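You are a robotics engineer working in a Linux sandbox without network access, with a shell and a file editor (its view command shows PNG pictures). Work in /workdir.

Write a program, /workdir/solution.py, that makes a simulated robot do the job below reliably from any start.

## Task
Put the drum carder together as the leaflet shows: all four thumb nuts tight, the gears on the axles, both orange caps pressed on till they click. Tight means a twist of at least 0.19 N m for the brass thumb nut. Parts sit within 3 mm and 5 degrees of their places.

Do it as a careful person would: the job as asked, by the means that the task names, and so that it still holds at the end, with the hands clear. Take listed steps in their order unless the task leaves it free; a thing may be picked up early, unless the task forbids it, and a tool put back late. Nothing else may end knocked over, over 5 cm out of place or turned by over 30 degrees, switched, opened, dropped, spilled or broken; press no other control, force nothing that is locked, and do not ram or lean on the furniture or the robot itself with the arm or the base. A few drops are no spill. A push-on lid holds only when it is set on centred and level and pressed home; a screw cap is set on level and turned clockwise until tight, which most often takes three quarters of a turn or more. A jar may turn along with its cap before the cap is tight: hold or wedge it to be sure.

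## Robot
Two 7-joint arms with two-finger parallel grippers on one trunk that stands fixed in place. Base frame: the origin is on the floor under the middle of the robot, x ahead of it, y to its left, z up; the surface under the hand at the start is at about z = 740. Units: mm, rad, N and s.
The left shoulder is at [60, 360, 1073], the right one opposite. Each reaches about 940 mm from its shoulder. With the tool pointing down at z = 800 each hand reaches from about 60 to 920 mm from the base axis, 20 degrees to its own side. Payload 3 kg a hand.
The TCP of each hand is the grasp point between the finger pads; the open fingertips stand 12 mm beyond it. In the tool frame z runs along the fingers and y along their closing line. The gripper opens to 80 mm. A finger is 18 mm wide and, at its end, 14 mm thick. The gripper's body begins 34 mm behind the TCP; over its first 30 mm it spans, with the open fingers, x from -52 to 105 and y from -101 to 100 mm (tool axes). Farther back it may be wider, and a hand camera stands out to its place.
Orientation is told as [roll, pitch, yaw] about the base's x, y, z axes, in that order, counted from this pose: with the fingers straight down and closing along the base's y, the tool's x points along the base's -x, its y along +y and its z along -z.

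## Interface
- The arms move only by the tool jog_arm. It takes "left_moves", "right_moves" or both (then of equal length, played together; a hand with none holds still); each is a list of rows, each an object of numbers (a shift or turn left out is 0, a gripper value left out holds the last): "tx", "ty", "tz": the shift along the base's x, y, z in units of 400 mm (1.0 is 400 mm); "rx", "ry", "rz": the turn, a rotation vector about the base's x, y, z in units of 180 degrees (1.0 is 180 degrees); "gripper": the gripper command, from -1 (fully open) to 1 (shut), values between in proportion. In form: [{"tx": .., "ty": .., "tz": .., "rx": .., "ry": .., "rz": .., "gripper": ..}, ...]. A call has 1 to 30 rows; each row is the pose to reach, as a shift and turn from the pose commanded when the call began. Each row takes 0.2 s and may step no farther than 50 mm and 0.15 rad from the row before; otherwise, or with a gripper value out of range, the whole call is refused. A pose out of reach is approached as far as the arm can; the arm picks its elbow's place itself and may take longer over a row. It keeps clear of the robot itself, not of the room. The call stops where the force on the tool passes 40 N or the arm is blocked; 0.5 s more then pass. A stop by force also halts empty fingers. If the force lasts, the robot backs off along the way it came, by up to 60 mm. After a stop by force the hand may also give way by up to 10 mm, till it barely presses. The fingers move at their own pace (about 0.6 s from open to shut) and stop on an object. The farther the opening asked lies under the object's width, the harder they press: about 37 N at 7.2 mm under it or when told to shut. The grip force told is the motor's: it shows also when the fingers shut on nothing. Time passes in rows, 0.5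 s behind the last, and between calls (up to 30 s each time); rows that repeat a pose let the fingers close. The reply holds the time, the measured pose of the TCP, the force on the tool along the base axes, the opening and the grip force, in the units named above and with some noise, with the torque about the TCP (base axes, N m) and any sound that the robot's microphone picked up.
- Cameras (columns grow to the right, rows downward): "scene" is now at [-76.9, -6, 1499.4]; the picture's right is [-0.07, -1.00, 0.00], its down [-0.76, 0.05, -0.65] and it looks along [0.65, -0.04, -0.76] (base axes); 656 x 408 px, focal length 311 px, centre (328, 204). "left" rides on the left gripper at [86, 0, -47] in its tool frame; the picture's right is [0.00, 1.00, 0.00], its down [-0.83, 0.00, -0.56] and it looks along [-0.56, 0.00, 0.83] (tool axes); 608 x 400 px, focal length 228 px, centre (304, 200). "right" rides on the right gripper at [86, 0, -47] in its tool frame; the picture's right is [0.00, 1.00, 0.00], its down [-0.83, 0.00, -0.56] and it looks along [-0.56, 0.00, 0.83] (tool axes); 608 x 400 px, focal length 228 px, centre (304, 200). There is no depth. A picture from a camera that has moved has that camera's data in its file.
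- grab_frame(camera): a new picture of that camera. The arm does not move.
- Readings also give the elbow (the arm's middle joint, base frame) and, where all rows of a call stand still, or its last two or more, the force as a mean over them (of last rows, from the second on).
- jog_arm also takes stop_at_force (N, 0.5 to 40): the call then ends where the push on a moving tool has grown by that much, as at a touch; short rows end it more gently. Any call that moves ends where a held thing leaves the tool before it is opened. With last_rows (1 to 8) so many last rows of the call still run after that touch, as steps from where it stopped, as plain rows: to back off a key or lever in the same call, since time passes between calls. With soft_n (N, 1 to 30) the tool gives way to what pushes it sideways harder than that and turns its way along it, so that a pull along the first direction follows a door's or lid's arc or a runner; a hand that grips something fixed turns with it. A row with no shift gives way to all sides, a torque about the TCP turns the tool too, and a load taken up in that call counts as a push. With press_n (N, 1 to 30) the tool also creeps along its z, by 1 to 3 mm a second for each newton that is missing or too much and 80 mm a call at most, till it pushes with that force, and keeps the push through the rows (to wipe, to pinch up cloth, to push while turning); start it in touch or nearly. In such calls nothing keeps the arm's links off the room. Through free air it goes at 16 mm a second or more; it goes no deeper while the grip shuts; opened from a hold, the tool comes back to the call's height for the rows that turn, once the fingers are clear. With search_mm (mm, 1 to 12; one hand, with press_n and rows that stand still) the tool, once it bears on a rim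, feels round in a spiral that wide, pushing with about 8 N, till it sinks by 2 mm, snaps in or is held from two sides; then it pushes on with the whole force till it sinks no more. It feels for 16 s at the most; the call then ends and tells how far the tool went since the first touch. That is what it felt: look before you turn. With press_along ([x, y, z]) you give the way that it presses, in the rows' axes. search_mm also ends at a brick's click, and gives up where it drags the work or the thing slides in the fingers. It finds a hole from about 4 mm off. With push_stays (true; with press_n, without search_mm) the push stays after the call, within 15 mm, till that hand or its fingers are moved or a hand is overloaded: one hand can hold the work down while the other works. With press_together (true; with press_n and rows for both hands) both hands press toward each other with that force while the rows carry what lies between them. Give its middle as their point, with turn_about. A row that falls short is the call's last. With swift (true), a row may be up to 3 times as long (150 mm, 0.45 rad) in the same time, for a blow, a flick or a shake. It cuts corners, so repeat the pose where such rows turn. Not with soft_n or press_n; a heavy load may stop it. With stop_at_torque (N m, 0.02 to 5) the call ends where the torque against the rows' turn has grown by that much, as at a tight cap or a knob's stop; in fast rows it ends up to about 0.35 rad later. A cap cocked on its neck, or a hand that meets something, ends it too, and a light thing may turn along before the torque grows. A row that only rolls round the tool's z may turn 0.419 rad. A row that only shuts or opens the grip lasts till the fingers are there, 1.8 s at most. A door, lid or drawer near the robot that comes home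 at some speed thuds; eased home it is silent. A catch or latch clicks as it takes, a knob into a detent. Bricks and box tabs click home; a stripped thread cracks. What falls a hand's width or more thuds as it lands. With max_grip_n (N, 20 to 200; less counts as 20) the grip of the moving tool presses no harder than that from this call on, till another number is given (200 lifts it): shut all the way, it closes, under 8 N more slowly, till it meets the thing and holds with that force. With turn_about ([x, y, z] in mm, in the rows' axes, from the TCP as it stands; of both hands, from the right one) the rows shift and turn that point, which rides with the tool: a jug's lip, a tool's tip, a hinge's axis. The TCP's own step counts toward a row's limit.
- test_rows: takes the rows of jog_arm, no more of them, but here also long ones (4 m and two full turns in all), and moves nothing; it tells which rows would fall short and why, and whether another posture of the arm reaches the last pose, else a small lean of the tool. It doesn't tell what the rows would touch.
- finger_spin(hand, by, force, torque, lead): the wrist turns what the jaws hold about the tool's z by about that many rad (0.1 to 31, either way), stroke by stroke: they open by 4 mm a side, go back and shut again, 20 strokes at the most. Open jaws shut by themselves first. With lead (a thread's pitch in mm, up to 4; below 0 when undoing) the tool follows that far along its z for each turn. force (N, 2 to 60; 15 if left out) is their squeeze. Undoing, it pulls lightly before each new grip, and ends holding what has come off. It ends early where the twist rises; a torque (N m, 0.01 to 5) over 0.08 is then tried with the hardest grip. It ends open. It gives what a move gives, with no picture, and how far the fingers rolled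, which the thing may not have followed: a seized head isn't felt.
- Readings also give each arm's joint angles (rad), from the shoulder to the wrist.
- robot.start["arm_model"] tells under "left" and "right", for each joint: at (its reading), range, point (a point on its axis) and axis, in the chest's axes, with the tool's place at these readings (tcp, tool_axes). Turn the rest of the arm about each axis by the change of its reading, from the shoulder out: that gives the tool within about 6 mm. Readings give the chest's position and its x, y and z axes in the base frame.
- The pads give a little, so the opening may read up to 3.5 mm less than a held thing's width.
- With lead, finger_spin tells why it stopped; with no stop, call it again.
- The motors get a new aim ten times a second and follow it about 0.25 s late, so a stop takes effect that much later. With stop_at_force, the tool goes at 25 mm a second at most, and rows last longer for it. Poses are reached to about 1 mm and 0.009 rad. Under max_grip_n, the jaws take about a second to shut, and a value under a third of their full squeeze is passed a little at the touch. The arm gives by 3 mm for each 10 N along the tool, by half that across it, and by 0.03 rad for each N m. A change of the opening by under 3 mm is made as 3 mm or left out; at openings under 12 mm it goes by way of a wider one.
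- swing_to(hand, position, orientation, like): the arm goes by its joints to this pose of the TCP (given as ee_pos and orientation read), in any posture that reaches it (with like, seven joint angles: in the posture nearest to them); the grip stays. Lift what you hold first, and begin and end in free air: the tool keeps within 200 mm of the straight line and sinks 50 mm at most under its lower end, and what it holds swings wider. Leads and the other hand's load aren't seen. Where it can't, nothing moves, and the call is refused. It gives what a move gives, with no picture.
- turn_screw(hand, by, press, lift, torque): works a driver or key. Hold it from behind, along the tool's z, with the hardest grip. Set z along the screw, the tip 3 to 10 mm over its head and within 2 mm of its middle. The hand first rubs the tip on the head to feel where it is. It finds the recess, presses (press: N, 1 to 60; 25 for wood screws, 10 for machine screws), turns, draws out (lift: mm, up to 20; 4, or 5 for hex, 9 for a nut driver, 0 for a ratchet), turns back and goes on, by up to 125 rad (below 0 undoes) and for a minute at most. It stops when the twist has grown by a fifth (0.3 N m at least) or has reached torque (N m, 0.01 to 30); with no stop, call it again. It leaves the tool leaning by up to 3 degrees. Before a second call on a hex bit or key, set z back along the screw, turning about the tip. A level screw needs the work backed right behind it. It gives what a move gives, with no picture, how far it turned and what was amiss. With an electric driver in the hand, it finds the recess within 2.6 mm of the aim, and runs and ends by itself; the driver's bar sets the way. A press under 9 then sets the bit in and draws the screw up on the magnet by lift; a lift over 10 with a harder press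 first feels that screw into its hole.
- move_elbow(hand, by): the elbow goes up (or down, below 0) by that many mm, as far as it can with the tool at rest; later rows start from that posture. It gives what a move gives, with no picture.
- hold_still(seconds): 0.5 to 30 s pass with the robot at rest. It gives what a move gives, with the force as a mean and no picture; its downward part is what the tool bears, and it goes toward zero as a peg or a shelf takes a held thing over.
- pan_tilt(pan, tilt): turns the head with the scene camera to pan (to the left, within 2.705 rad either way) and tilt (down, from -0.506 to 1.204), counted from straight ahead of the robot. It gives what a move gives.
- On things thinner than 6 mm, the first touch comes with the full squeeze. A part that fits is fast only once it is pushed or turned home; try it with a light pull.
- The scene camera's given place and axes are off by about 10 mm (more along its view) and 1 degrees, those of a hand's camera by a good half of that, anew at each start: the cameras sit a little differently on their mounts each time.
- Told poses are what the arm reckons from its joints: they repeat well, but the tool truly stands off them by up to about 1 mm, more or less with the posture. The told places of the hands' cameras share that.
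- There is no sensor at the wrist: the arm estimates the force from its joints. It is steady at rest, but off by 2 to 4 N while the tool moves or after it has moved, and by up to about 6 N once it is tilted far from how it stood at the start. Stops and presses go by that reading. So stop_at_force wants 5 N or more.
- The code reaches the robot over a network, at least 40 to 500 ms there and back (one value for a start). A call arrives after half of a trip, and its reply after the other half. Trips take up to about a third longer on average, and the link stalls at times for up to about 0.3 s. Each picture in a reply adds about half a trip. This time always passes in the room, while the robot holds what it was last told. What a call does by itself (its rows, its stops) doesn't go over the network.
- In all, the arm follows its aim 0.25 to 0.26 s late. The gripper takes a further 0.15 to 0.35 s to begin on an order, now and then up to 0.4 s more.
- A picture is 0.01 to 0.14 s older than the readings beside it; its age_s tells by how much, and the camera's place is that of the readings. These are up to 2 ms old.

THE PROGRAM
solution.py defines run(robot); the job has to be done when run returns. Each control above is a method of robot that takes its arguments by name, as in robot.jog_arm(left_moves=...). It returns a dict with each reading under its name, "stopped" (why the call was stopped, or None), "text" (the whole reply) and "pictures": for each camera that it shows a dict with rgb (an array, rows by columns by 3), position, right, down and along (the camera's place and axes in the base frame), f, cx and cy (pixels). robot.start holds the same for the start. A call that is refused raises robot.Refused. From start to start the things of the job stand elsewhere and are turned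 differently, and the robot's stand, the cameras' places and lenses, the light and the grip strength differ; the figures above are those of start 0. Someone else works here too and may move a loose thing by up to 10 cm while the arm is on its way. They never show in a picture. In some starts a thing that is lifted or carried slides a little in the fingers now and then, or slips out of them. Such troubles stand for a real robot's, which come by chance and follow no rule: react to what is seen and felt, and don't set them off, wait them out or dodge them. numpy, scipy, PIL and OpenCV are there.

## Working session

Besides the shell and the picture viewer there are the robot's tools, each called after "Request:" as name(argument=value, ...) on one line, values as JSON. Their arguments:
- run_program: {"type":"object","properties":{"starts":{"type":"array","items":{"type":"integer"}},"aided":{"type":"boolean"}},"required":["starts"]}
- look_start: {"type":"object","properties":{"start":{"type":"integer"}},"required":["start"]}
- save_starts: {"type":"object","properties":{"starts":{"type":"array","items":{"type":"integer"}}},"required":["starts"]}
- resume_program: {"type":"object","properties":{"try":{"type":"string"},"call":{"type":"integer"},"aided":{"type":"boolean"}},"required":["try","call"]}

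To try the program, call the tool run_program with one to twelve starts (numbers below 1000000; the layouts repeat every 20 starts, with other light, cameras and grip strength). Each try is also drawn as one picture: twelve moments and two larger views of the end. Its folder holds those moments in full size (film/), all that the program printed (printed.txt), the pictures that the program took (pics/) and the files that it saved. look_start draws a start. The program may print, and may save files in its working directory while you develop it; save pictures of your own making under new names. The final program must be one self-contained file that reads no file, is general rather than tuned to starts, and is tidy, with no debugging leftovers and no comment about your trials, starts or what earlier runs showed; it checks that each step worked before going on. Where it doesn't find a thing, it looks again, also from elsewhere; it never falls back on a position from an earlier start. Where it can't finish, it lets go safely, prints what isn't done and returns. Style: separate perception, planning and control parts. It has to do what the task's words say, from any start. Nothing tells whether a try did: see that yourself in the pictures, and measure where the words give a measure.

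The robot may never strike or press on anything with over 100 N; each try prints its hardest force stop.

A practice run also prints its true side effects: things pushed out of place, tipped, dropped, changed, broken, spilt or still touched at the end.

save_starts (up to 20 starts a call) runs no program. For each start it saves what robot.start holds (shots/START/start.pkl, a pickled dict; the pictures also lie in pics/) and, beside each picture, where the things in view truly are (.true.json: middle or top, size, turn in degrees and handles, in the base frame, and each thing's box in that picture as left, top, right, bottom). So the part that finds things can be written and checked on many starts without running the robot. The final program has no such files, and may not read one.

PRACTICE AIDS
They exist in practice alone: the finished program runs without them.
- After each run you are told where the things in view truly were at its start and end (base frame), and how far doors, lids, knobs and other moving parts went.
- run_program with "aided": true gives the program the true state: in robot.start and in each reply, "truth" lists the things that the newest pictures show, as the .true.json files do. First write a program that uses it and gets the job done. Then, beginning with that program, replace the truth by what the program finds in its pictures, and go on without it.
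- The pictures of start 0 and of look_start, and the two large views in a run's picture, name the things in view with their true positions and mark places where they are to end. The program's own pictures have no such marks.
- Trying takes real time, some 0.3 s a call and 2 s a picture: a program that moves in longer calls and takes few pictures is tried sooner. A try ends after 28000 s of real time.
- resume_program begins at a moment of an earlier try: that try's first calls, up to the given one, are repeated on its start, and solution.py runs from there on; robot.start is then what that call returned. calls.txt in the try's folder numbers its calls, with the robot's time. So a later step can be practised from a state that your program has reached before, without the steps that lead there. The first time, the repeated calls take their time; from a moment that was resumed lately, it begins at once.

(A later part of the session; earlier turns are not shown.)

```bash
cd /workdir/dev && wc -l src/*.py hooks.py plan_test.py && cat src/a_geometry.py && cat src/b_models.py
```

```text
   297 src/a_geometry.py
   219 src/b_models.py
   202 src/c_edges.py
    62 src/d_calibration.py
   185 src/e_finding.py
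   254 src/e_scene.py
    99 src/f_reach.py
   351 src/g_planner.py
   132 src/h_control.py
   289 src/i_skills.py
   162 src/j_job.py
   109 hooks.py
    32 plan_test.py
  2393 total
import collections
import contextlib
import copy
import functools
import itertools
import re
from dataclasses import dataclass, replace

import cv2
import numpy as np
from scipy.ndimage import maximum_filter
from scipy.optimize import least_squares
from scipy.spatial import ConvexHull
from scipy.spatial.transform import Rotation


# =====================================================================================
# Geometry: poses are 4 x 4 matrices, lengths are in mm
# =====================================================================================

EX, EY, EZ = np.eye(3)


def unit(v):
    v = np.asarray(v, float)
    return v / np.maximum(np.linalg.norm(v, axis=-1, keepdims=True), 1e-12)


def pose(position=(0, 0, 0), rotation=np.eye(3)):
    T = np.eye(4)
    T[:3, :3], T[:3, 3] = rotation, position
    return T


def shift(x=0.0, y=0.0, z=0.0):
    return pose((x, y, z))


def turn(axis, degrees):
    return pose(rotation=Rotation.from_rotvec(unit(axis) * np.radians(degrees)).as_matrix())


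def inverse(T):
    return pose(-T[:3, :3].T @ T[:3, 3], T[:3, :3].T)


def apply(T, points):
    return np.asarray(points, float) @ T[:3, :3].T + T[:3, 3]


def moved(T, offset):
    """T shifted along the base axes."""
    return pose(T[:3, 3] + offset, T[:3, :3])


def twisted(T, twist):
    """T shifted by twist[:3] and turned about its own origin by twist[3:], in base axes."""
    return pose(T[:3, 3] + twist[:3], Rotation.from_rotvec(twist[3:]).as_matrix() @ T[:3, :3])


def twist_between(A, B):
    return np.r_[B[:3, 3] - A[:3, 3], Rotation.from_matrix(B[:3, :3] @ A[:3, :3].T).as_rotvec()]


def gap(A, B):
    """Distance in mm and angle in degrees between two poses."""
    twist = twist_between(A, B)
    return np.linalg.norm(twist[:3]), np.degrees(np.linalg.norm(twist[3:]))


def angle(a, b):
    return np.degrees(np.arccos(np.clip(unit(a) @ unit(b), -1, 1)))


def heading(v):
    return np.degrees(np.arctan2(v[1], v[0]))


def wrap(degrees):
    return (degrees + 180) % 360 - 180


def nearest_rotation(M):
    u, _, vt = np.linalg.svd(M)
    return u @ vt


def aligned(T, own_axis, direction):
    """T turned about its origin by the least angle that lays own_axis along direction."""
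    now = T[:3, :3] @ own_axis
    normal = np.cross(now, unit(direction))
    if np.linalg.norm(normal) < 1e-9:
        normal = np.cross(now, np.roll(np.abs(now), 1) + [0.3, 0.2, 0.1])
    return twisted(T, np.r_[0, 0, 0, unit(normal) * np.radians(angle(now, direction))])


def spread(length, step):
    """Evenly spaced midpoints of an interval that is centred on zero."""
    count = max(1, int(round(length / step)))
    return ((np.arange(count) + 0.5) / count - 0.5) * length


class Box:
    """A block between two limits on each axis. Only outlined solids have edges to match."""

    def __init__(self, x, y, z, colour=None, outlined=True):
        limits = np.array([x, y, z], float)
        self.centre, self.half = limits.mean(1), np.abs(limits[:, 1] - limits[:, 0]) / 2
        self.colour, self.outlined, self.volume = colour, outlined, 8 * self.half.prod()

    def distance(self, points):
        q = np.abs(points - self.centre) - self.half
        return np.linalg.norm(np.maximum(q, 0), axis=-1) + np.minimum(q.max(-1), 0)

    def blocks(self, points, eye):
        ray = eye - points
        ray = np.where(np.abs(ray) < 1e-9, 1e-9, ray)
        a = (self.centre - self.half - points) / ray
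        b = (self.centre + self.half - points) / ray
        return np.maximum(np.minimum(a, b).max(-1), 0) < np.minimum(np.maximum(a, b).min(-1), 1)

    def surface(self, step):
        """Points on the faces, with their normals."""
        points, normals = [], []
        for k, side in itertools.product(range(3), (-1, 1)):
            axes = [[side * h] if i == k else spread(2 * h, step) for i, h in enumerate(self.half)]
            grid = np.stack(np.meshgrid(*axes), -1).reshape(-1, 3)
            points.append(self.centre + grid)
            normals.append(np.tile(side * np.eye(3)[k], (len(grid), 1)))
        return np.vstack(points), np.vstack(normals)

    def hull(self, step):
        """Points on the faces, edges and corners."""
        axes = [np.linspace(-h, h, int(np.ceil(2 * h / step)) + 1) for h in self.half]
        grid = np.stack(np.meshgrid(*axes), -1).reshape(-1, 3)
        return self.centre + grid[(np.abs(grid) > self.half - 1e-6).any(1)]

    def edges(self, eye, step):
        """Edges that face the eye: points, tangents, outward directions, and if on the outline."""
        found = []
        for k, si, sj in itertools.product(range(3), (-1, 1), (-1, 1)):
            i, j = (k + 1) % 3, (k + 2) % 3
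            ni, nj, along = si * np.eye(3)[i], sj * np.eye(3)[j], np.eye(3)[k]
            points = (self.centre + ni * self.half[i] + nj * self.half[j]
                      + spread(2 * self.half[k] - 1, step)[:, None] * along)
            found.append(facing_edge(points, along, ni, nj, 2 * self.half[j], 2 * self.half[i], eye))
        return found


class Rod:
    """A cylinder along axis 0, 1 or 2, between two limits, through the point centre."""

    def __init__(self, axis, radius, limits, centre=(0, 0, 0), colour=None, outlined=True, ends=(-1, 1)):
        self.axis, self.a, self.b = np.roll(np.eye(3), -axis, 0)
        self.radius, self.half = radius, abs(limits[1] - limits[0]) / 2
        self.centre = np.array(centre, float)
        self.centre[axis] = np.mean(limits)
        self.colour, self.outlined, self.ends = colour, outlined, ends
        self.volume = 2 * np.pi * radius ** 2 * self.half

    def distance(self, points):
        d = points - self.centre
        q = np.stack([np.hypot(d @ self.a, d @ self.b) - self.radius, np.abs(d @ self.axis) - self.half], -1)
        return np.linalg.norm(np.maximum(q, 0), axis=-1) + np.minimum(q.max(-1), 0)

    def blocks(self, points, eye):
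        frame = np.stack([self.a, self.b, self.axis], 1)
        start, ray = (points - self.centre) @ frame, (eye - points) @ frame
        ray = np.where(np.abs(ray) < 1e-9, 1e-9, ray)
        square = (ray[..., :2] ** 2).sum(-1)
        middle = -(start[..., :2] * ray[..., :2]).sum(-1) / square
        reach = middle ** 2 - ((start[..., :2] ** 2).sum(-1) - self.radius ** 2) / square
        root = np.sqrt(np.maximum(reach, 0))
        a, b = (-self.half - start[..., 2]) / ray[..., 2], (self.half - start[..., 2]) / ray[..., 2]
        first = np.maximum(np.maximum(middle - root, np.minimum(a, b)), 0)
        return (reach > 0) & (first < np.minimum(np.minimum(middle + root, np.maximum(a, b)), 1))

    def ring(self, radius, step):
        turns = spread(2 * np.pi, min(step / max(radius, 1e-6), 0.55))
        return np.cos(turns)[:, None] * self.a + np.sin(turns)[:, None] * self.b

    def surface(self, step):
        out = self.ring(self.radius, step)
        levels = spread(2 * self.half, step)
        points = [self.centre + out * self.radius + h * self.axis for h in levels]
        normals = [out] * len(levels)
        for side, r in itertools.product((-1, 1), spread(self.radius, step) + self.radius / 2):
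            points.append(self.centre + self.ring(r, step) * r + side * self.half * self.axis)
            normals.append(np.tile(side * self.axis, (len(points[-1]), 1)))
        return np.vstack(points), np.vstack(normals)

    def hull(self, step):
        rim = self.centre + self.ring(self.radius, step) * self.radius
        return np.vstack([self.surface(step)[0], rim + self.half * self.axis, rim - self.half * self.axis])

    def edges(self, eye, step):
        out = self.ring(self.radius, step)
        found = [facing_edge(self.centre + out * self.radius + side * self.half * self.axis,
                             np.cross(self.axis, out), out, side * self.axis,
                             2 * self.half, 2 * self.radius, eye) for side in self.ends]
        x, y = (eye - self.centre) @ self.a, (eye - self.centre) @ self.b
        if np.hypot(x, y) > 1.2 * self.radius:
            for side in (-1, 1):
                t = np.arctan2(y, x) + side * np.arccos(self.radius / np.hypot(x, y))
                normal = np.cos(t) * self.a + np.sin(t) * self.b
                points = self.centre + normal * self.radius + spread(2 * self.half, step)[:, None] * self.axis
                found.append(np.hstack([points, np.tile(np.r_[self.axis, normal, 1], (len(points), 1))]))
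        return found


def facing_edge(points, tangent, n1, n2, width1, width2, eye):
    """Rows of point, tangent, outward direction and outline flag for an edge between two faces.

    A crease is left out where one of its faces is too narrow in view to tell its edges apart."""
    tangent, n1, n2 = (np.broadcast_to(v, points.shape) for v in (tangent, n1, n2))
    sight = eye - points
    distance = np.linalg.norm(sight, axis=1)
    w1, w2 = ((n * sight).sum(1) * w / distance ** 2 for n, w in ((n1, width1), (n2, width2)))
    outline = (w1 > 0) != (w2 > 0)
    keep = outline | (np.minimum(w1, w2) > 0.013)
    return np.hstack([points, tangent, unit(n1 + n2), outline[:, None]])[keep]


class Mark:
    """An outline on a face: a hole's mouth or the border of an inlay."""

    def __init__(self, points, tangents, normal):
        self.centre = points.mean(0)
        self.offsets, self.tangents, self.normal = points - self.centre, tangents, np.array(normal, float)

    @classmethod
    def circle(cls, centre, normal, radius):
        rod = Rod(int(np.argmax(np.abs(normal))), radius, (0, 0))
        out = rod.ring(radius, 2.0)
        return cls(np.array(centre, float) + out * radius, np.cross(rod.axis, out), normal)

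    @classmethod
    def line(cls, corners, normal, step=4.0):
        points, tangents = [], []
        for a, b in zip(np.array(corners[:-1], float), np.array(corners[1:], float)):
            places = spread(np.linalg.norm(b - a) - 1, step)
            points.append((a + b) / 2 + places[:, None] * unit(b - a))
            tangents.append(np.tile(unit(b - a), (len(places), 1)))
        return cls(np.vstack(points), np.vstack(tangents), normal)

    def edges(self, eye, step):
        points = self.centre + self.offsets
        rows = np.hstack([points, self.tangents, np.tile(np.r_[self.normal, 0], (len(points), 1))])
        return [rows[unit(eye - points) @ self.normal > 0.3]]


class Shape:
    """A rigid thing made of solids, with marks on their faces and cuts where edges are missing."""

    def __init__(self, solids, marks=(), cuts=(), bulk=(), step=4.0, grain=6.0):
        self.solids, self.marks, self.cuts, self.step = list(solids), list(marks), list(cuts), step
        self.bulk = list(bulk)
        self.body = self.solids + self.bulk
        self.points = np.vstack([s.hull(grain) for s in self.body])
        self.low, self.high = self.points.min(0), self.points.max(0)
        self.centre = (self.low + self.high) / 2
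        self.radius = np.linalg.norm(self.points - self.centre, axis=1).max()

    @classmethod
    def joined(cls, pieces):
        """One shape out of pairs of a shape and its offset."""
        def gathered(name):
            found = [(copy.copy(item), offset) for shape, offset in pieces for item in getattr(shape, name)]
            for item, offset in found:
                item.centre = item.centre + offset
            return [item for item, _ in found]
        return cls(*map(gathered, ("solids", "marks", "cuts", "bulk")), step=5.0)

    def distance(self, points):
        return np.min([s.distance(points) for s in self.body], 0)

    def blocks(self, points, eye):
        return np.any([s.blocks(points, eye) for s in self.solids], 0)

    def edges(self, eye):
        """The edge samples that the shape itself does not hide from the eye."""
        rows = np.vstack([e for s in self.solids if s.outlined for e in s.edges(eye, self.step)]
                         + [np.zeros((0, 10))])
        for cut in self.cuts:
            rows = rows[cut.distance(rows[:, :3]) > 0]
        rows = np.vstack([rows] + [e for m in self.marks for e in m.edges(eye, self.step)])
        return rows[~self.blocks(rows[:, :3] + 0.6 * rows[:, 6:9], eye)]

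    def resting_sides(self):
        """The shape's own directions that can point down on a flat top, but for tall stances."""
        mass = np.average([s.centre for s in self.solids], 0, [s.volume for s in self.solids])
        hull, sides = ConvexHull(self.points - mass), []
        for corners, plane in zip(hull.points[hull.simplices], hull.equations):
            shares = np.linalg.lstsq(corners.T, plane[:3], rcond=None)[0]
            if shares.min() > -1e-9 and -plane[3] < 47 and all(angle(plane[:3], side) > 5 for side in sides):
                sides.append(plane[:3])
        return sides


# =====================================================================================
# The kit and the hand. The carder's frame lies on top of the base, amid the four studs:
# x runs from the chute to the brush, y from the front to the back, z up. Every part is
# described as it stands in the finished carder, about an origin of its own.
# =====================================================================================

UP, DOWN, FRONT = (0, 0, 1), (0, 0, -1), (0, -1, 0)
SIDES = (-1, 1)
STUD_X, STUD_Y, STUD_TOP = 76.0, 34.0, 102.0
PIN_X, PIN_Y, PIN_TOP = -102.0, 12.0, 12.0
SMALL_AXLE_X, LARGE_AXLE_X, AXLE_Z, AXLE_TIP = -51.0, 18.0, 56.5, -90.5
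BOARD_THICKNESS = 7.0


def holes(places, half_height, radius=3.2):
    return [Mark.circle((x, y, s * half_height), (0, 0, s), radius) for x, y in places for s in SIDES]


def base_shape():
    solids = [Box((-122, 122), (-52, 52), (-14.5, 0), "wood")]
    solids += [Rod(2, 2.9, (0, STUD_TOP), (sx * STUD_X, sy * STUD_Y, 0), ends=(1,)) for sx in SIDES for sy in SIDES]
    solids += [Rod(2, 2.9, (0, PIN_TOP), (PIN_X, s * PIN_Y, 0), ends=(1,)) for s in SIDES]
    label = Mark.line([(x, -52, z) for x, z in ((-36, -14), (36, -14), (36, -3.5), (-36, -3.5), (-36, -14))], -EY)
    return Shape(solids, [label], bulk=[Box((-115, 115), (-45, 45), (-20, -14.5))], step=5.0)


def wall_shape():
    marks, notches = holes([(-STUD_X, 0), (STUD_X, 0)], 31), []
    for x, s in itertools.product((SMALL_AXLE_X, LARGE_AXLE_X), SIDES):
        notches.append(Box((x - 5.4, x + 5.4), (-8, 8), (20.5, 32)))
        marks.append(Mark.line([(x + s * 5.4, -7, 31), (x + s * 5.4, 7, 31)], UP))
        marks.append(Mark.line([(x + a, s * 7, z) for a, z in ((-11.5, 31), (-11.5, 12), (11.5, 12), (11.5, 31))], s * EY))
    return Shape([Box((-88, 88), (-7, 7), (-31, 31), "walnut")], marks, notches)


def rail_shape():
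    return Shape([Box((-88, 88), (-7, 7), (-7, 7), "green")], holes([(-STUD_X, 0), (STUD_X, 0)], 7))


def cross_bar_shape(colour, blade):
    return Shape([Box((-7, 7), (-44, 44), (-5, 5), colour), blade], holes([(0, -STUD_Y), (0, STUD_Y)], 5))


def chute_shape():
    return Shape([Box((-14, 14), (-22, 22), (0, 32.5), "wood"), Box((-20, 38), (-25, 25), (32.5, 34), "steel")]
                 + [Box((-20, 20), (s * 23.5, s * 25), (34, 44), "steel") for s in SIDES], step=3.0)


def drum_shape(radius, colour):
    """radius is that of the wooden core. Cloth and wire teeth lie around it."""
    return Shape([Rod(1, radius + 1.3, (-22, 22), colour=colour), Rod(1, radius, (-24.1, 24.1), colour="wood"),
                  Rod(1, 8, (-25.3, 25.3), outlined=False),
                  Rod(1, 4.7, (AXLE_TIP + 0.5, -25.3), ends=(-1,)), Rod(1, 4.7, (25.3, 42), ends=(1,))],
                 bulk=[Rod(1, radius + 6, (-25, 25))], step=3.0)


def gear_shape(radius, colour, crank=()):
    solids = [Rod(1, radius, (-5.1, 5.1), colour=colour)]
    solids += [Rod(1, 10.8, (s * 5, s * 17.7), colour=colour, ends=(s,)) for s in SIDES]
    return Shape(solids + list(crank), [Mark.circle((0, s * 17.7, 0), s * EY, 5) for s in SIDES], step=3.0)


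def crank_solids():
    return [Box((-6, 6), (-17.7, -12.5), (-45.5, -8), "black"),
            Rod(1, 6.7, (-47.5, -17.7), (0, 0, -39.2), "wood", ends=(-1,))]


def nut_shape():
    return Shape([Rod(2, 12.5, (-2.3, 7), colour="brass"), Rod(2, 7, (-7, -2.3), colour="brass", ends=(-1,))],
                 holes([(0, 0)], 7, 2.7), step=2.5)


def cap_shape():
    return Shape([Rod(1, 8.3, (-8, 8), colour="orange")], [Mark.circle((0, 8, 0), EY, 5.3)], step=2.0)


def cradle(x, y, half_width, near, far, height):
    return [Box((x - half_width, x + half_width), (y + s * near, y + s * far), (0, height)) for s in SIDES]


# The kit's board, the racks on it and the leaflet that leans behind them, about the middle of the board's top.
BOARD = Shape([Box((-299.5, 299.5), (-274.5, 274.5), (-BOARD_THICKNESS, 0))], step=15.0, grain=600.0)
RACKS = Shape([Box((-286, -203), (-42, 28), (0, 13))]
              + cradle(-156.3, -6.5, 29, 41, 49.5, 7) + cradle(-151, -198, 44.5, 14, 22, 7)
              + cradle(231.5, 35, 13, 29, 37, 53) + cradle(261, -149, 13, 29, 37, 33)
              + cradle(71, -198, 19, 7.3, 13.2, 53.5) + cradle(171, -198, 19, 7.3, 13.2, 53.5))
LEAFLET = Shape([Box((-218, 222), (0, 315), (-80, 0))], grain=600.0)
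LEAFLET_ON_BOARD = shift(0, 100, 0) @ turn(EX, 60)
TABLE = Shape([Box((-900, 900), (-900, 900), (-200, -BOARD_THICKNESS))], grain=1800.0)


@dataclass(eq=False)
class Kind:
    """What is known of a part before it is seen."""
    name: str
    shape: Shape
    seats: list = ()            # its places in the carder
    racks: list = ()            # its poses on the board, if it has a rack
    pinches: list = ()          # where it can be held: point, closing axis, width and how much less well
    odd_pinches: list = ()      # further ones, good only for setting it right when it lies awry
    stances: list = ()          # its own directions that can point down when it is set on the bare board
    entry: float = 0.0          # how far from its seat it first meets the studs, the walls or the axle
    way: tuple = UP             # the side from which it goes on
    early: float = 0.0          # how far short of its seat it may be let go
    thread: float = 0.0         # how far from its seat it has to be screwed on
    axis: np.ndarray = None     # the axis about which it looks and fits the same
    twins: list = ()            # other ways round in which it looks the same
    turns: list = ()            # other ways round in which it fits
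    leanings: tuple = ()        # degrees by which it may lean on a step

    def resting_poses(self):
        sides = self.shape.resting_sides() + [apply(turn(EX, lean), DOWN) for lean in self.leanings]
        if self.axis is not None:
            sides = {round(float(side @ self.axis) * 8): side for side in sides}.values()
        return [self.standing(side) for side in sides]

    def standing(self, side):
        """The pose in which the part stands on the plane z = 0 with one of its own directions down."""
        T = aligned(np.eye(4), np.array(side, float), DOWN)
        return moved(T, -EZ * apply(T, self.shape.points)[:, 2].min())

    def spun(self, T):
        """Poses that come to the same as T."""
        if self.axis is None:
            return [T]
        level = np.cross(EZ, T[:3, :3] @ self.axis)
        T = aligned(T, EX, np.sign(level @ T[:3, 0] + 1e-9) * level) if np.linalg.norm(level) > 0.02 else T
        return [T @ turn(self.axis, degrees) for degrees in range(0, 360, 10)]

    def nearest(self, T, reference):
        """Of the poses that look the same as T, the one that is turned least from the reference."""
        poses = [T @ twin for twin in [np.eye(4), *self.twins]]
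        if self.axis is not None:
            poses = [pose(P[:3, 3], aligned(reference, self.axis, P[:3, :3] @ self.axis)[:3, :3]) for P in poses]
        return min(poses, key=lambda P: gap(P, reference)[1])

    def alike(self, A, B, mm=7, degrees=15):
        """Whether two poses come to nearly the same for this part."""
        return gap(A, B)[0] < mm and gap(A, self.nearest(B, A))[1] < degrees


HALF_TURNS = [turn(axis, 180) for axis in (EX, EY, EZ)]
BAR_PINCHES = [((0, s * 36, 0), EX, 14, 0) for s in SIDES]
AXLE_PINCHES = [((0, y, 0), EX, 9.4, 0) for y in (-55, 36)]

BASE = Kind("base", base_shape(), racks=[shift(19.5, 0, 20)])
WALL = Kind("side wall", wall_shape(), [(0, s * STUD_Y, 31) for s in SIDES],
            racks=[shift(x, -7.5, 34) @ turn(EZ, 90) for x in (-221.5, -267.5)],
            pinches=[((x, 0, 21), EY, 14, abs(x) / 60) for x in (0, -25, 40)],
            odd_pinches=([((x, s * 2.5, 0), EZ, 62, 0) for x in (-66, -25, 40, 66) for s in SIDES]
                         + [((s * 64, 0, 20), EY, 14, 0) for s in SIDES]),
            stances=[DOWN, EX, -EX], entry=STUD_TOP)
CHUTE = Kind("feed chute", chute_shape(), [(PIN_X, 0, 0)],
             pinches=[((x, 0, 39), EY, 50, (x + 8) / 30) for x in (-8, 0, 8)],
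             odd_pinches=[((0, 0, z), EY, 44, 0) for z in (8, 20)] + [((0, s * 14, 8), EX, 28, 0) for s in SIDES],
             stances=[DOWN, unit((-32.5, 0, -6))], entry=PIN_TOP)
SMALL_DRUM = Kind("small drum", drum_shape(14.1, "blue"), [(SMALL_AXLE_X, 0, AXLE_Z)], racks=[shift(261, -149, 30)],
                  pinches=[((0, 0, 0), EX, 40.2, 0)], odd_pinches=AXLE_PINCHES, entry=27, axis=EY)
LARGE_DRUM = Kind("large drum", drum_shape(40.1, "red"), [(LARGE_AXLE_X, 0, AXLE_Z)], racks=[shift(231.5, 35, 50)],
                  pinches=[((0, 0, 25), EY, 50, 0)], odd_pinches=AXLE_PINCHES, entry=53, axis=EY)
RAIL = Kind("bearing rail", rail_shape(), [(0, s * STUD_Y, 69) for s in SIDES],
            racks=[shift(x, -7.5, 14) @ turn(EZ, 90) for x in (-136.3, -176.3)],
            pinches=[((s * 36, 0, 3), EY, 14, 0) for s in SIDES],
            odd_pinches=([((x, s * 2.5, 0), EZ, 14, 0) for x in (-64, 64) for s in SIDES]
                         + [((x, 0, 2.5), EY, 14, 0) for x in (-64, 0, 64)]),
            stances=[DOWN, EX, -EX], entry=40, early=16, twins=HALF_TURNS, turns=[turn(EZ, 180)])
GUARD = Kind("drum guard", cross_bar_shape("red", Box((7, 28), (-25, 25), (-5, 0), "red")), [(-STUD_X, 0, 81)],
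             racks=[shift(-186, -198.5, 12)], pinches=BAR_PINCHES, odd_pinches=[((21, 0, -2.5), EY, 50, 0)],
             stances=[DOWN, -EX], entry=26, early=4)
BRUSH = Kind("brush bar", cross_bar_shape("wood", Box((-14, -7), (-23, 23), (-4, 3), "black")), [(STUD_X, 0, 81)],
             racks=[shift(-118, -198.5, 12)], pinches=BAR_PINCHES,
             odd_pinches=[((x, s * 34, 0), EZ, 10, 0) for x in (-2.5, 2.5) for s in SIDES],
             stances=[DOWN, EY, -EY], entry=26, early=4)
NUT = Kind("thumb nut", nut_shape(), [(sx * STUD_X, sy * STUD_Y, 93) for sx in SIDES for sy in SIDES],
           pinches=[((0, 0, 2.3), EY, 25, 0)], odd_pinches=[((0, 0, z), EY, 25, 0) for z in (0, 4.5)],
           stances=[DOWN, EX], entry=16, thread=7, axis=EZ, leanings=(22, 50))
BLACK_GEAR = Kind("crank gear", gear_shape(23.6, "black", crank_solids()), [(LARGE_AXLE_X, -59, AXLE_Z)],
                  racks=[shift(171, -198, 52.3)],
                  pinches=[((0, 0, 0), apply(turn(EY, degrees), EX), 47.2, 0) for degrees in range(0, 180, 12)],
                  entry=49, way=FRONT, turns=[turn(EY, degrees) for degrees in range(12, 360, 12)])
WHITE_GEAR = Kind("white gear", gear_shape(44.8, "white"), [(SMALL_AXLE_X, -59, AXLE_Z)], racks=[shift(71, -198, 52.3)],
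                  pinches=[((0, 0, 34), EY, 10.2, 0)], odd_pinches=[((0, s * 13, 0), EX, 21.6, 0) for s in SIDES],
                  stances=[DOWN], entry=49, way=FRONT, early=26, axis=EY, twins=[turn(EZ, 180)], turns=[turn(EZ, 180)])
CAP = Kind("axle cap", cap_shape(), [(x, -85.5, AXLE_Z) for x in (SMALL_AXLE_X, LARGE_AXLE_X)],
           racks=[shift(x, -124.5, 8.3) for x in (-164.8, -214.8)],
           pinches=[((0, y, 0), EX, 16.6, -y / 20) for y in (-1, -4)], odd_pinches=[((0, 3, 0), EX, 16.6, 0)],
           stances=[DOWN], entry=13, way=FRONT, axis=EY)
STEPS = [WALL, CHUTE, SMALL_DRUM, LARGE_DRUM, RAIL, GUARD, BRUSH, NUT, BLACK_GEAR, WHITE_GEAR, CAP]


@functools.lru_cache(None)
def finger_shape(width):
    """Both fingers in the tool frame."""
    solids = []
    for s, inner in itertools.product(SIDES, [width / 2]):
        solids += [Box((-9, 9), (s * inner, s * (inner + 14)), (-6, 12)),
                   Box((-9.5, 9.5), (s * (inner + 7), s * (inner + 20)), (-14, -6)),
                   Box((-10, 10), (s * (inner + 11), s * (inner + 25)), (-22, -14)),
                   Box((-10.5, 10.5), (s * (inner + 8), s * (inner + 26)), (-34, -22))]
    return Shape(solids)


def pad_outline(width):
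    """The edges of the finger pads that the hand's camera sees, in the tool frame."""
    marks = []
    for s in SIDES:
        for normal, *ends in ((EX, (8.9, 2, 10.25), (8.9, 12, 10.25)), (EX, (8.9, 9.3, 9.2), (8.9, 9.3, -4.2)),
                              (EX, (8.9, 14.33, 8.2), (8.9, 14.33, -4.2)), (-EZ, (8.9, 7.97, -5.25), (-7.7, 7.97, -5.25)),
                              (-EZ, (-7.73, 2, -5.25), (-7.73, 7.5, -5.25))):
            marks.append(Mark.line([(x, s * (width / 2 + y), z) for x, y, z in ends], normal, 1.0))
    return Shape([Box((-1, 1), (-1, 1), (-40, -38), outlined=False)], marks)


PALM = Shape([Box((-21, 21), (-101, 101), (-50, -34)), Box((-26, 26), (-102, 102), (-75, -50)),
              Box((-32, 32), (-102, 102), (-104, -75)), Box((-52, -26), (-18, 18), (-82, -45)),
              Box((77, 108), (-18, 18), (-84, -48)), Box((26, 77), (-17, 17), (-110, -60)),
              Rod(2, 48, (-150, -104)), Rod(2, 85, (-260, -150))], grain=25.0)
```

```bash
cd /workdir/dev && cat src/f_reach.py && cat src/h_control.py
```

```text
# =====================================================================================
# Planning: what an arm can reach, and how it gets there
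# =====================================================================================

TOOL_DOWN = np.diag([-1.0, 1.0, -1.0])


def downward(position, yaw=0.0, pitch=0.0):
    """A tool pose with the fingers down. A pitch above zero raises the camera's side."""
    return pose(position) @ turn(EZ, yaw) @ turn(EY, pitch) @ pose(rotation=TOOL_DOWN)


def lean_and_yaw(T):
    """A tool's orientation as a turn about the upright and a lean (rotation vector) after it."""
    upright = aligned(T, EZ, -EZ)
    return twist_between(upright, T)[3:], heading(-upright[:3, 0])


def paced(start, poses, step, radians=0.14):
    """The way from start through the poses, cut into equal rows of at most step mm and so many radians."""
    poses = [start] + list(poses)
    twists = [twist_between(a, b) for a, b in zip(poses, poses[1:])]
    lengths = [max(np.linalg.norm(t[:3]) / step, np.linalg.norm(t[3:]) / radians, 1e-6) for t in twists]
    marks = np.r_[0, np.cumsum(lengths)]
    rows = []
    for mark in np.linspace(0, marks[-1], int(np.ceil(marks[-1])) + 1)[1:]:
        k = min(np.searchsorted(marks, mark) - 1, len(twists) - 1)
        rows.append(twisted(poses[k], twists[k] * (mark - marks[k]) / lengths[k]))
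    return rows


class Reach:
    """An arm's posture for a tool pose, reckoned from its links with the elbow up."""
    SLACK = 32.0

    def __init__(self, model, chest):
        points, axes = apply(chest, model["point"]), np.array(model["axis"]) @ chest[:3, :3].T
        tool = chest @ pose(model["tcp"], nearest_rotation(np.array(model["tool_axes"]).T))
        self.shoulder, elbow, wrist = points[0], points[3], points[4]
        self.upper, self.fore = np.linalg.norm(elbow - self.shoulder), np.linalg.norm(wrist - elbow)
        x, y, z = apply(inverse(tool), wrist)
        self.aside, self.behind = np.hypot(x, y), -z
        self.crook = np.radians(min(angle(axes[4], wrist - elbow), angle(-axes[4], wrist - elbow)))
        self.sense = np.sign(axes[6] @ tool[:3, 2])
        self.roll_zero = model["at"][6] + self.sense * np.arctan2(y, x)
        self.roll_range = np.array(model["range"][6])
        self.longest = self.upper + self.fore - self.SLACK

    def posture(self, poses):
        """The span from shoulder to wrist, the wrist's bend and the last joint's angle."""
        poses = np.asarray(poses)
        axis = poses[..., :3, 2]
        heel = poses[..., :3, 3] - self.behind * axis
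        forearm, outward = unit(heel - self.shoulder), unit((heel - self.shoulder) * [1, 1, 0])
        for _ in range(4):
            pointer = forearm + 0.3 * outward
            inward = -unit(pointer - axis * (pointer * axis).sum(-1, keepdims=True))
            line = heel + self.aside * inward - self.shoulder
            span, along = np.linalg.norm(line, axis=-1), unit(line)
            above = unit(EZ - along * along[..., 2:])
            slope = self.crook + np.arccos(np.clip(
                (span ** 2 + self.fore ** 2 - self.upper ** 2) / (2 * span * self.fore), -1, 1))
            forearm = along * np.cos(slope)[..., None] - above * np.sin(slope)[..., None]
        roll = self.roll_zero - self.sense * np.arctan2(
            (inward * poses[..., :3, 1]).sum(-1), (inward * poses[..., :3, 0]).sum(-1))
        middle = self.roll_range.mean()
        bend = np.arctan2(-(forearm * inward).sum(-1), (forearm * axis).sum(-1))
        return span, bend, middle + np.radians(wrap(np.degrees(roll - middle)))

    def strain(self, poses):
        """Zero for easy poses, growing toward the arm's limits, and infinite beyond them."""
        span, bend, roll = self.posture(poses)
        spare = np.ptp(self.roll_range) / 2 - np.abs(roll - self.roll_range.mean())
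        room = np.stack([(self.longest - span) / 50, (span - 250) / 60, (bend + 0.1) / 0.6,
                         (2.6 - bend) / 0.6, (spare - 0.15) / 0.5])
        return np.where(room.min(0) < 0, np.inf, (np.clip(1 - room, 0, 1) ** 2).sum(0))

    def drawn_in(self, T):
        """The pose, moved level toward the shoulder as far as the arm needs."""
        inward = unit((self.shoulder - T[:3, 3]) * [1, 1, 0])
        for _ in range(40):
            if self.posture(T)[0] < self.longest - 3:
                break
            T = moved(T, 4 * inward)
        return T

    def sweep(self, start, end):
        """Poses along the straight way, turning in the sense that the last joint allows."""
        (lean0, yaw0), (lean1, yaw1) = lean_and_yaw(start), lean_and_yaw(end)
        bearings = [heading(T[:3, 3] - self.shoulder) for T in (start, end)]
        rolled = np.degrees(self.posture(end)[2] - self.posture(start)[2])
        expected = wrap(bearings[1] - bearings[0]) - self.sense * rolled
        turned = expected + wrap(yaw1 - yaw0 - expected)
        count = int(max(1, gap(start, end)[0] / 30, abs(turned) / 12, np.linalg.norm(lean1 - lean0) / 0.2) + 0.99)
        return [twisted(downward(start[:3, 3] + t * (end[:3, 3] - start[:3, 3]), yaw0 + t * turned),
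                        np.r_[0, 0, 0, lean0 + t * (lean1 - lean0)])
                for t in np.arange(1, count + 1) / count]


# =====================================================================================
# Control: one arm with its gripper and camera
# =====================================================================================

class Setback(Exception):
    """A step did not work out. The job goes on from what a new look shows."""


class Link:
    """The robot, its latest readings and the number of clicks that it has heard."""

    def __init__(self, robot):
        self.robot, self.state, self.clicks = robot, robot.start, 0

    def act(self, control, **arguments):
        """Calls a control. Returns why it stopped early, or None."""
        try:
            self.state = getattr(self.robot, control)(**arguments)
        except self.robot.Refused as refusal:
            raise Setback(f"{control} was refused: {refusal}") from None
        self.clicks += bool(re.search(r"heard:.*(snap|click)", self.state["text"]))
        return self.state["stopped"]


def as_rows(origin, poses, width=None):
    rows = []
    for T in poses:
        twist = twist_between(origin, T) / np.r_[400, 400, 400, np.pi, np.pi, np.pi]
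        rows.append(dict(zip(("tx", "ty", "tz", "rx", "ry", "rz"), map(float, twist))))
        if width is not None:
            rows[-1]["gripper"] = float(np.clip(1 - width / 40, -1, 1))
    return rows


@dataclass(eq=False)
class Load:
    """A part in the fingers. Its poses are in the tool frame."""
    part: Part
    pose: np.ndarray
    width: float
    seen: Fit = None            # what the camera made of it when it lay at that pose

    @property
    def hold(self):
        return Hold(inverse(self.pose), self.width)


class Arm:
    ROWS_PER_CALL = 22

    def __init__(self, link, side):
        self.link, self.side, self.camera, self.load = link, side, Camera(), None
        chest = pose(link.state["chest position"], nearest_rotation(np.array(link.state["chest axes"]).T))
        self.reach = Reach(link.state["arm_model"][side], chest)
        self.easy_posture = list(self.reading("joint angles"))
        self.aim = self.tool

    def reading(self, name):
        return self.link.state[f"{self.side}_{name}"]

    @property
    def tool(self):
        return pose(self.reading("ee_pos"), Rotation.from_euler("xyz", self.reading("orientation")).as_matrix() @ TOOL_DOWN)

    @property
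    def width(self):
        return self.reading("width")

    @property
    def force(self):
        return np.array(self.reading("force"), float)

    @property
    def burden(self):
        """The held part's shape and its pose in the tool frame, or None."""
        return self.load and (self.load.part.kind.shape, self.load.pose)

    def is_at(self, T):
        distance, degrees = gap(T, self.tool)
        return distance < 6 and degrees < 3

    def move(self, *poses, step=45.0, rest=1, width=None, **options):
        """Goes through the poses. Returns why the arm stopped on the way, or None."""
        rows, stopped = paced(self.aim, poses, step), None
        while rows and not stopped:
            part, rows = rows[:self.ROWS_PER_CALL], rows[self.ROWS_PER_CALL:]
            moves = as_rows(self.aim, part + part[-1:] * (0 if rows else rest), width)
            stopped = self.link.act("jog_arm", **{f"{self.side}_moves": moves}, **options)
            self.aim = self.tool if stopped or "press_n" in options or gap(part[-1], self.tool)[0] > 12 else part[-1]
        self.notice_loss()
        return stopped

    def notice_loss(self):
        if self.load and self.width < self.load.width / 2:
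            part, self.load = self.load.part, None
            part.last_seen = self.tool[:3, 3]
            raise Setback(f"the {part.kind.name} slipped out of the fingers")

    def go(self, *poses, **options):
        """A move that has to arrive."""
        stopped = self.move(*poses, **options)
        if stopped or not self.is_at(poses[-1]):
            self.aim = self.tool
            raise Setback(stopped or f"the {self.side} hand fell short")

    def swing(self, T):
        """Goes to a pose in free air by the joints, ending in a posture with the elbow up."""
        orientation = Rotation.from_matrix(T[:3, :3] @ TOOL_DOWN).as_euler("xyz")
        self.link.act("swing_to", hand=self.side, position=T[:3, 3].tolist(), orientation=orientation.tolist(),
                      like=self.easy_posture)
        self.aim = T if self.is_at(T) else self.tool

    def grip(self, width):
        self.move(self.aim, width=width)

    def feel_in(self, direction, force):
        """Presses along a direction and feels round in a spiral till the held part sinks in."""
        self.move(self.aim, rest=2, press_n=force, search_mm=3, press_along=direction.tolist())

    def spin(self, torque):
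        """Screws down what lies between the fingers. Returns whether it has met that torque."""
        stopped = self.link.act("finger_spin", hand=self.side, by=31, lead=1, torque=torque)
        self.aim = self.tool
        return "rose to the torque" in (stopped or "")

    def look(self):
        view = View(self.link.robot.grab_frame(camera=self.side)["pictures"][self.side], self.camera, self.width)
        if self.load:
            view.carried = [(self.load.part.kind.shape, view.tool @ self.load.pose)]
        return view
```

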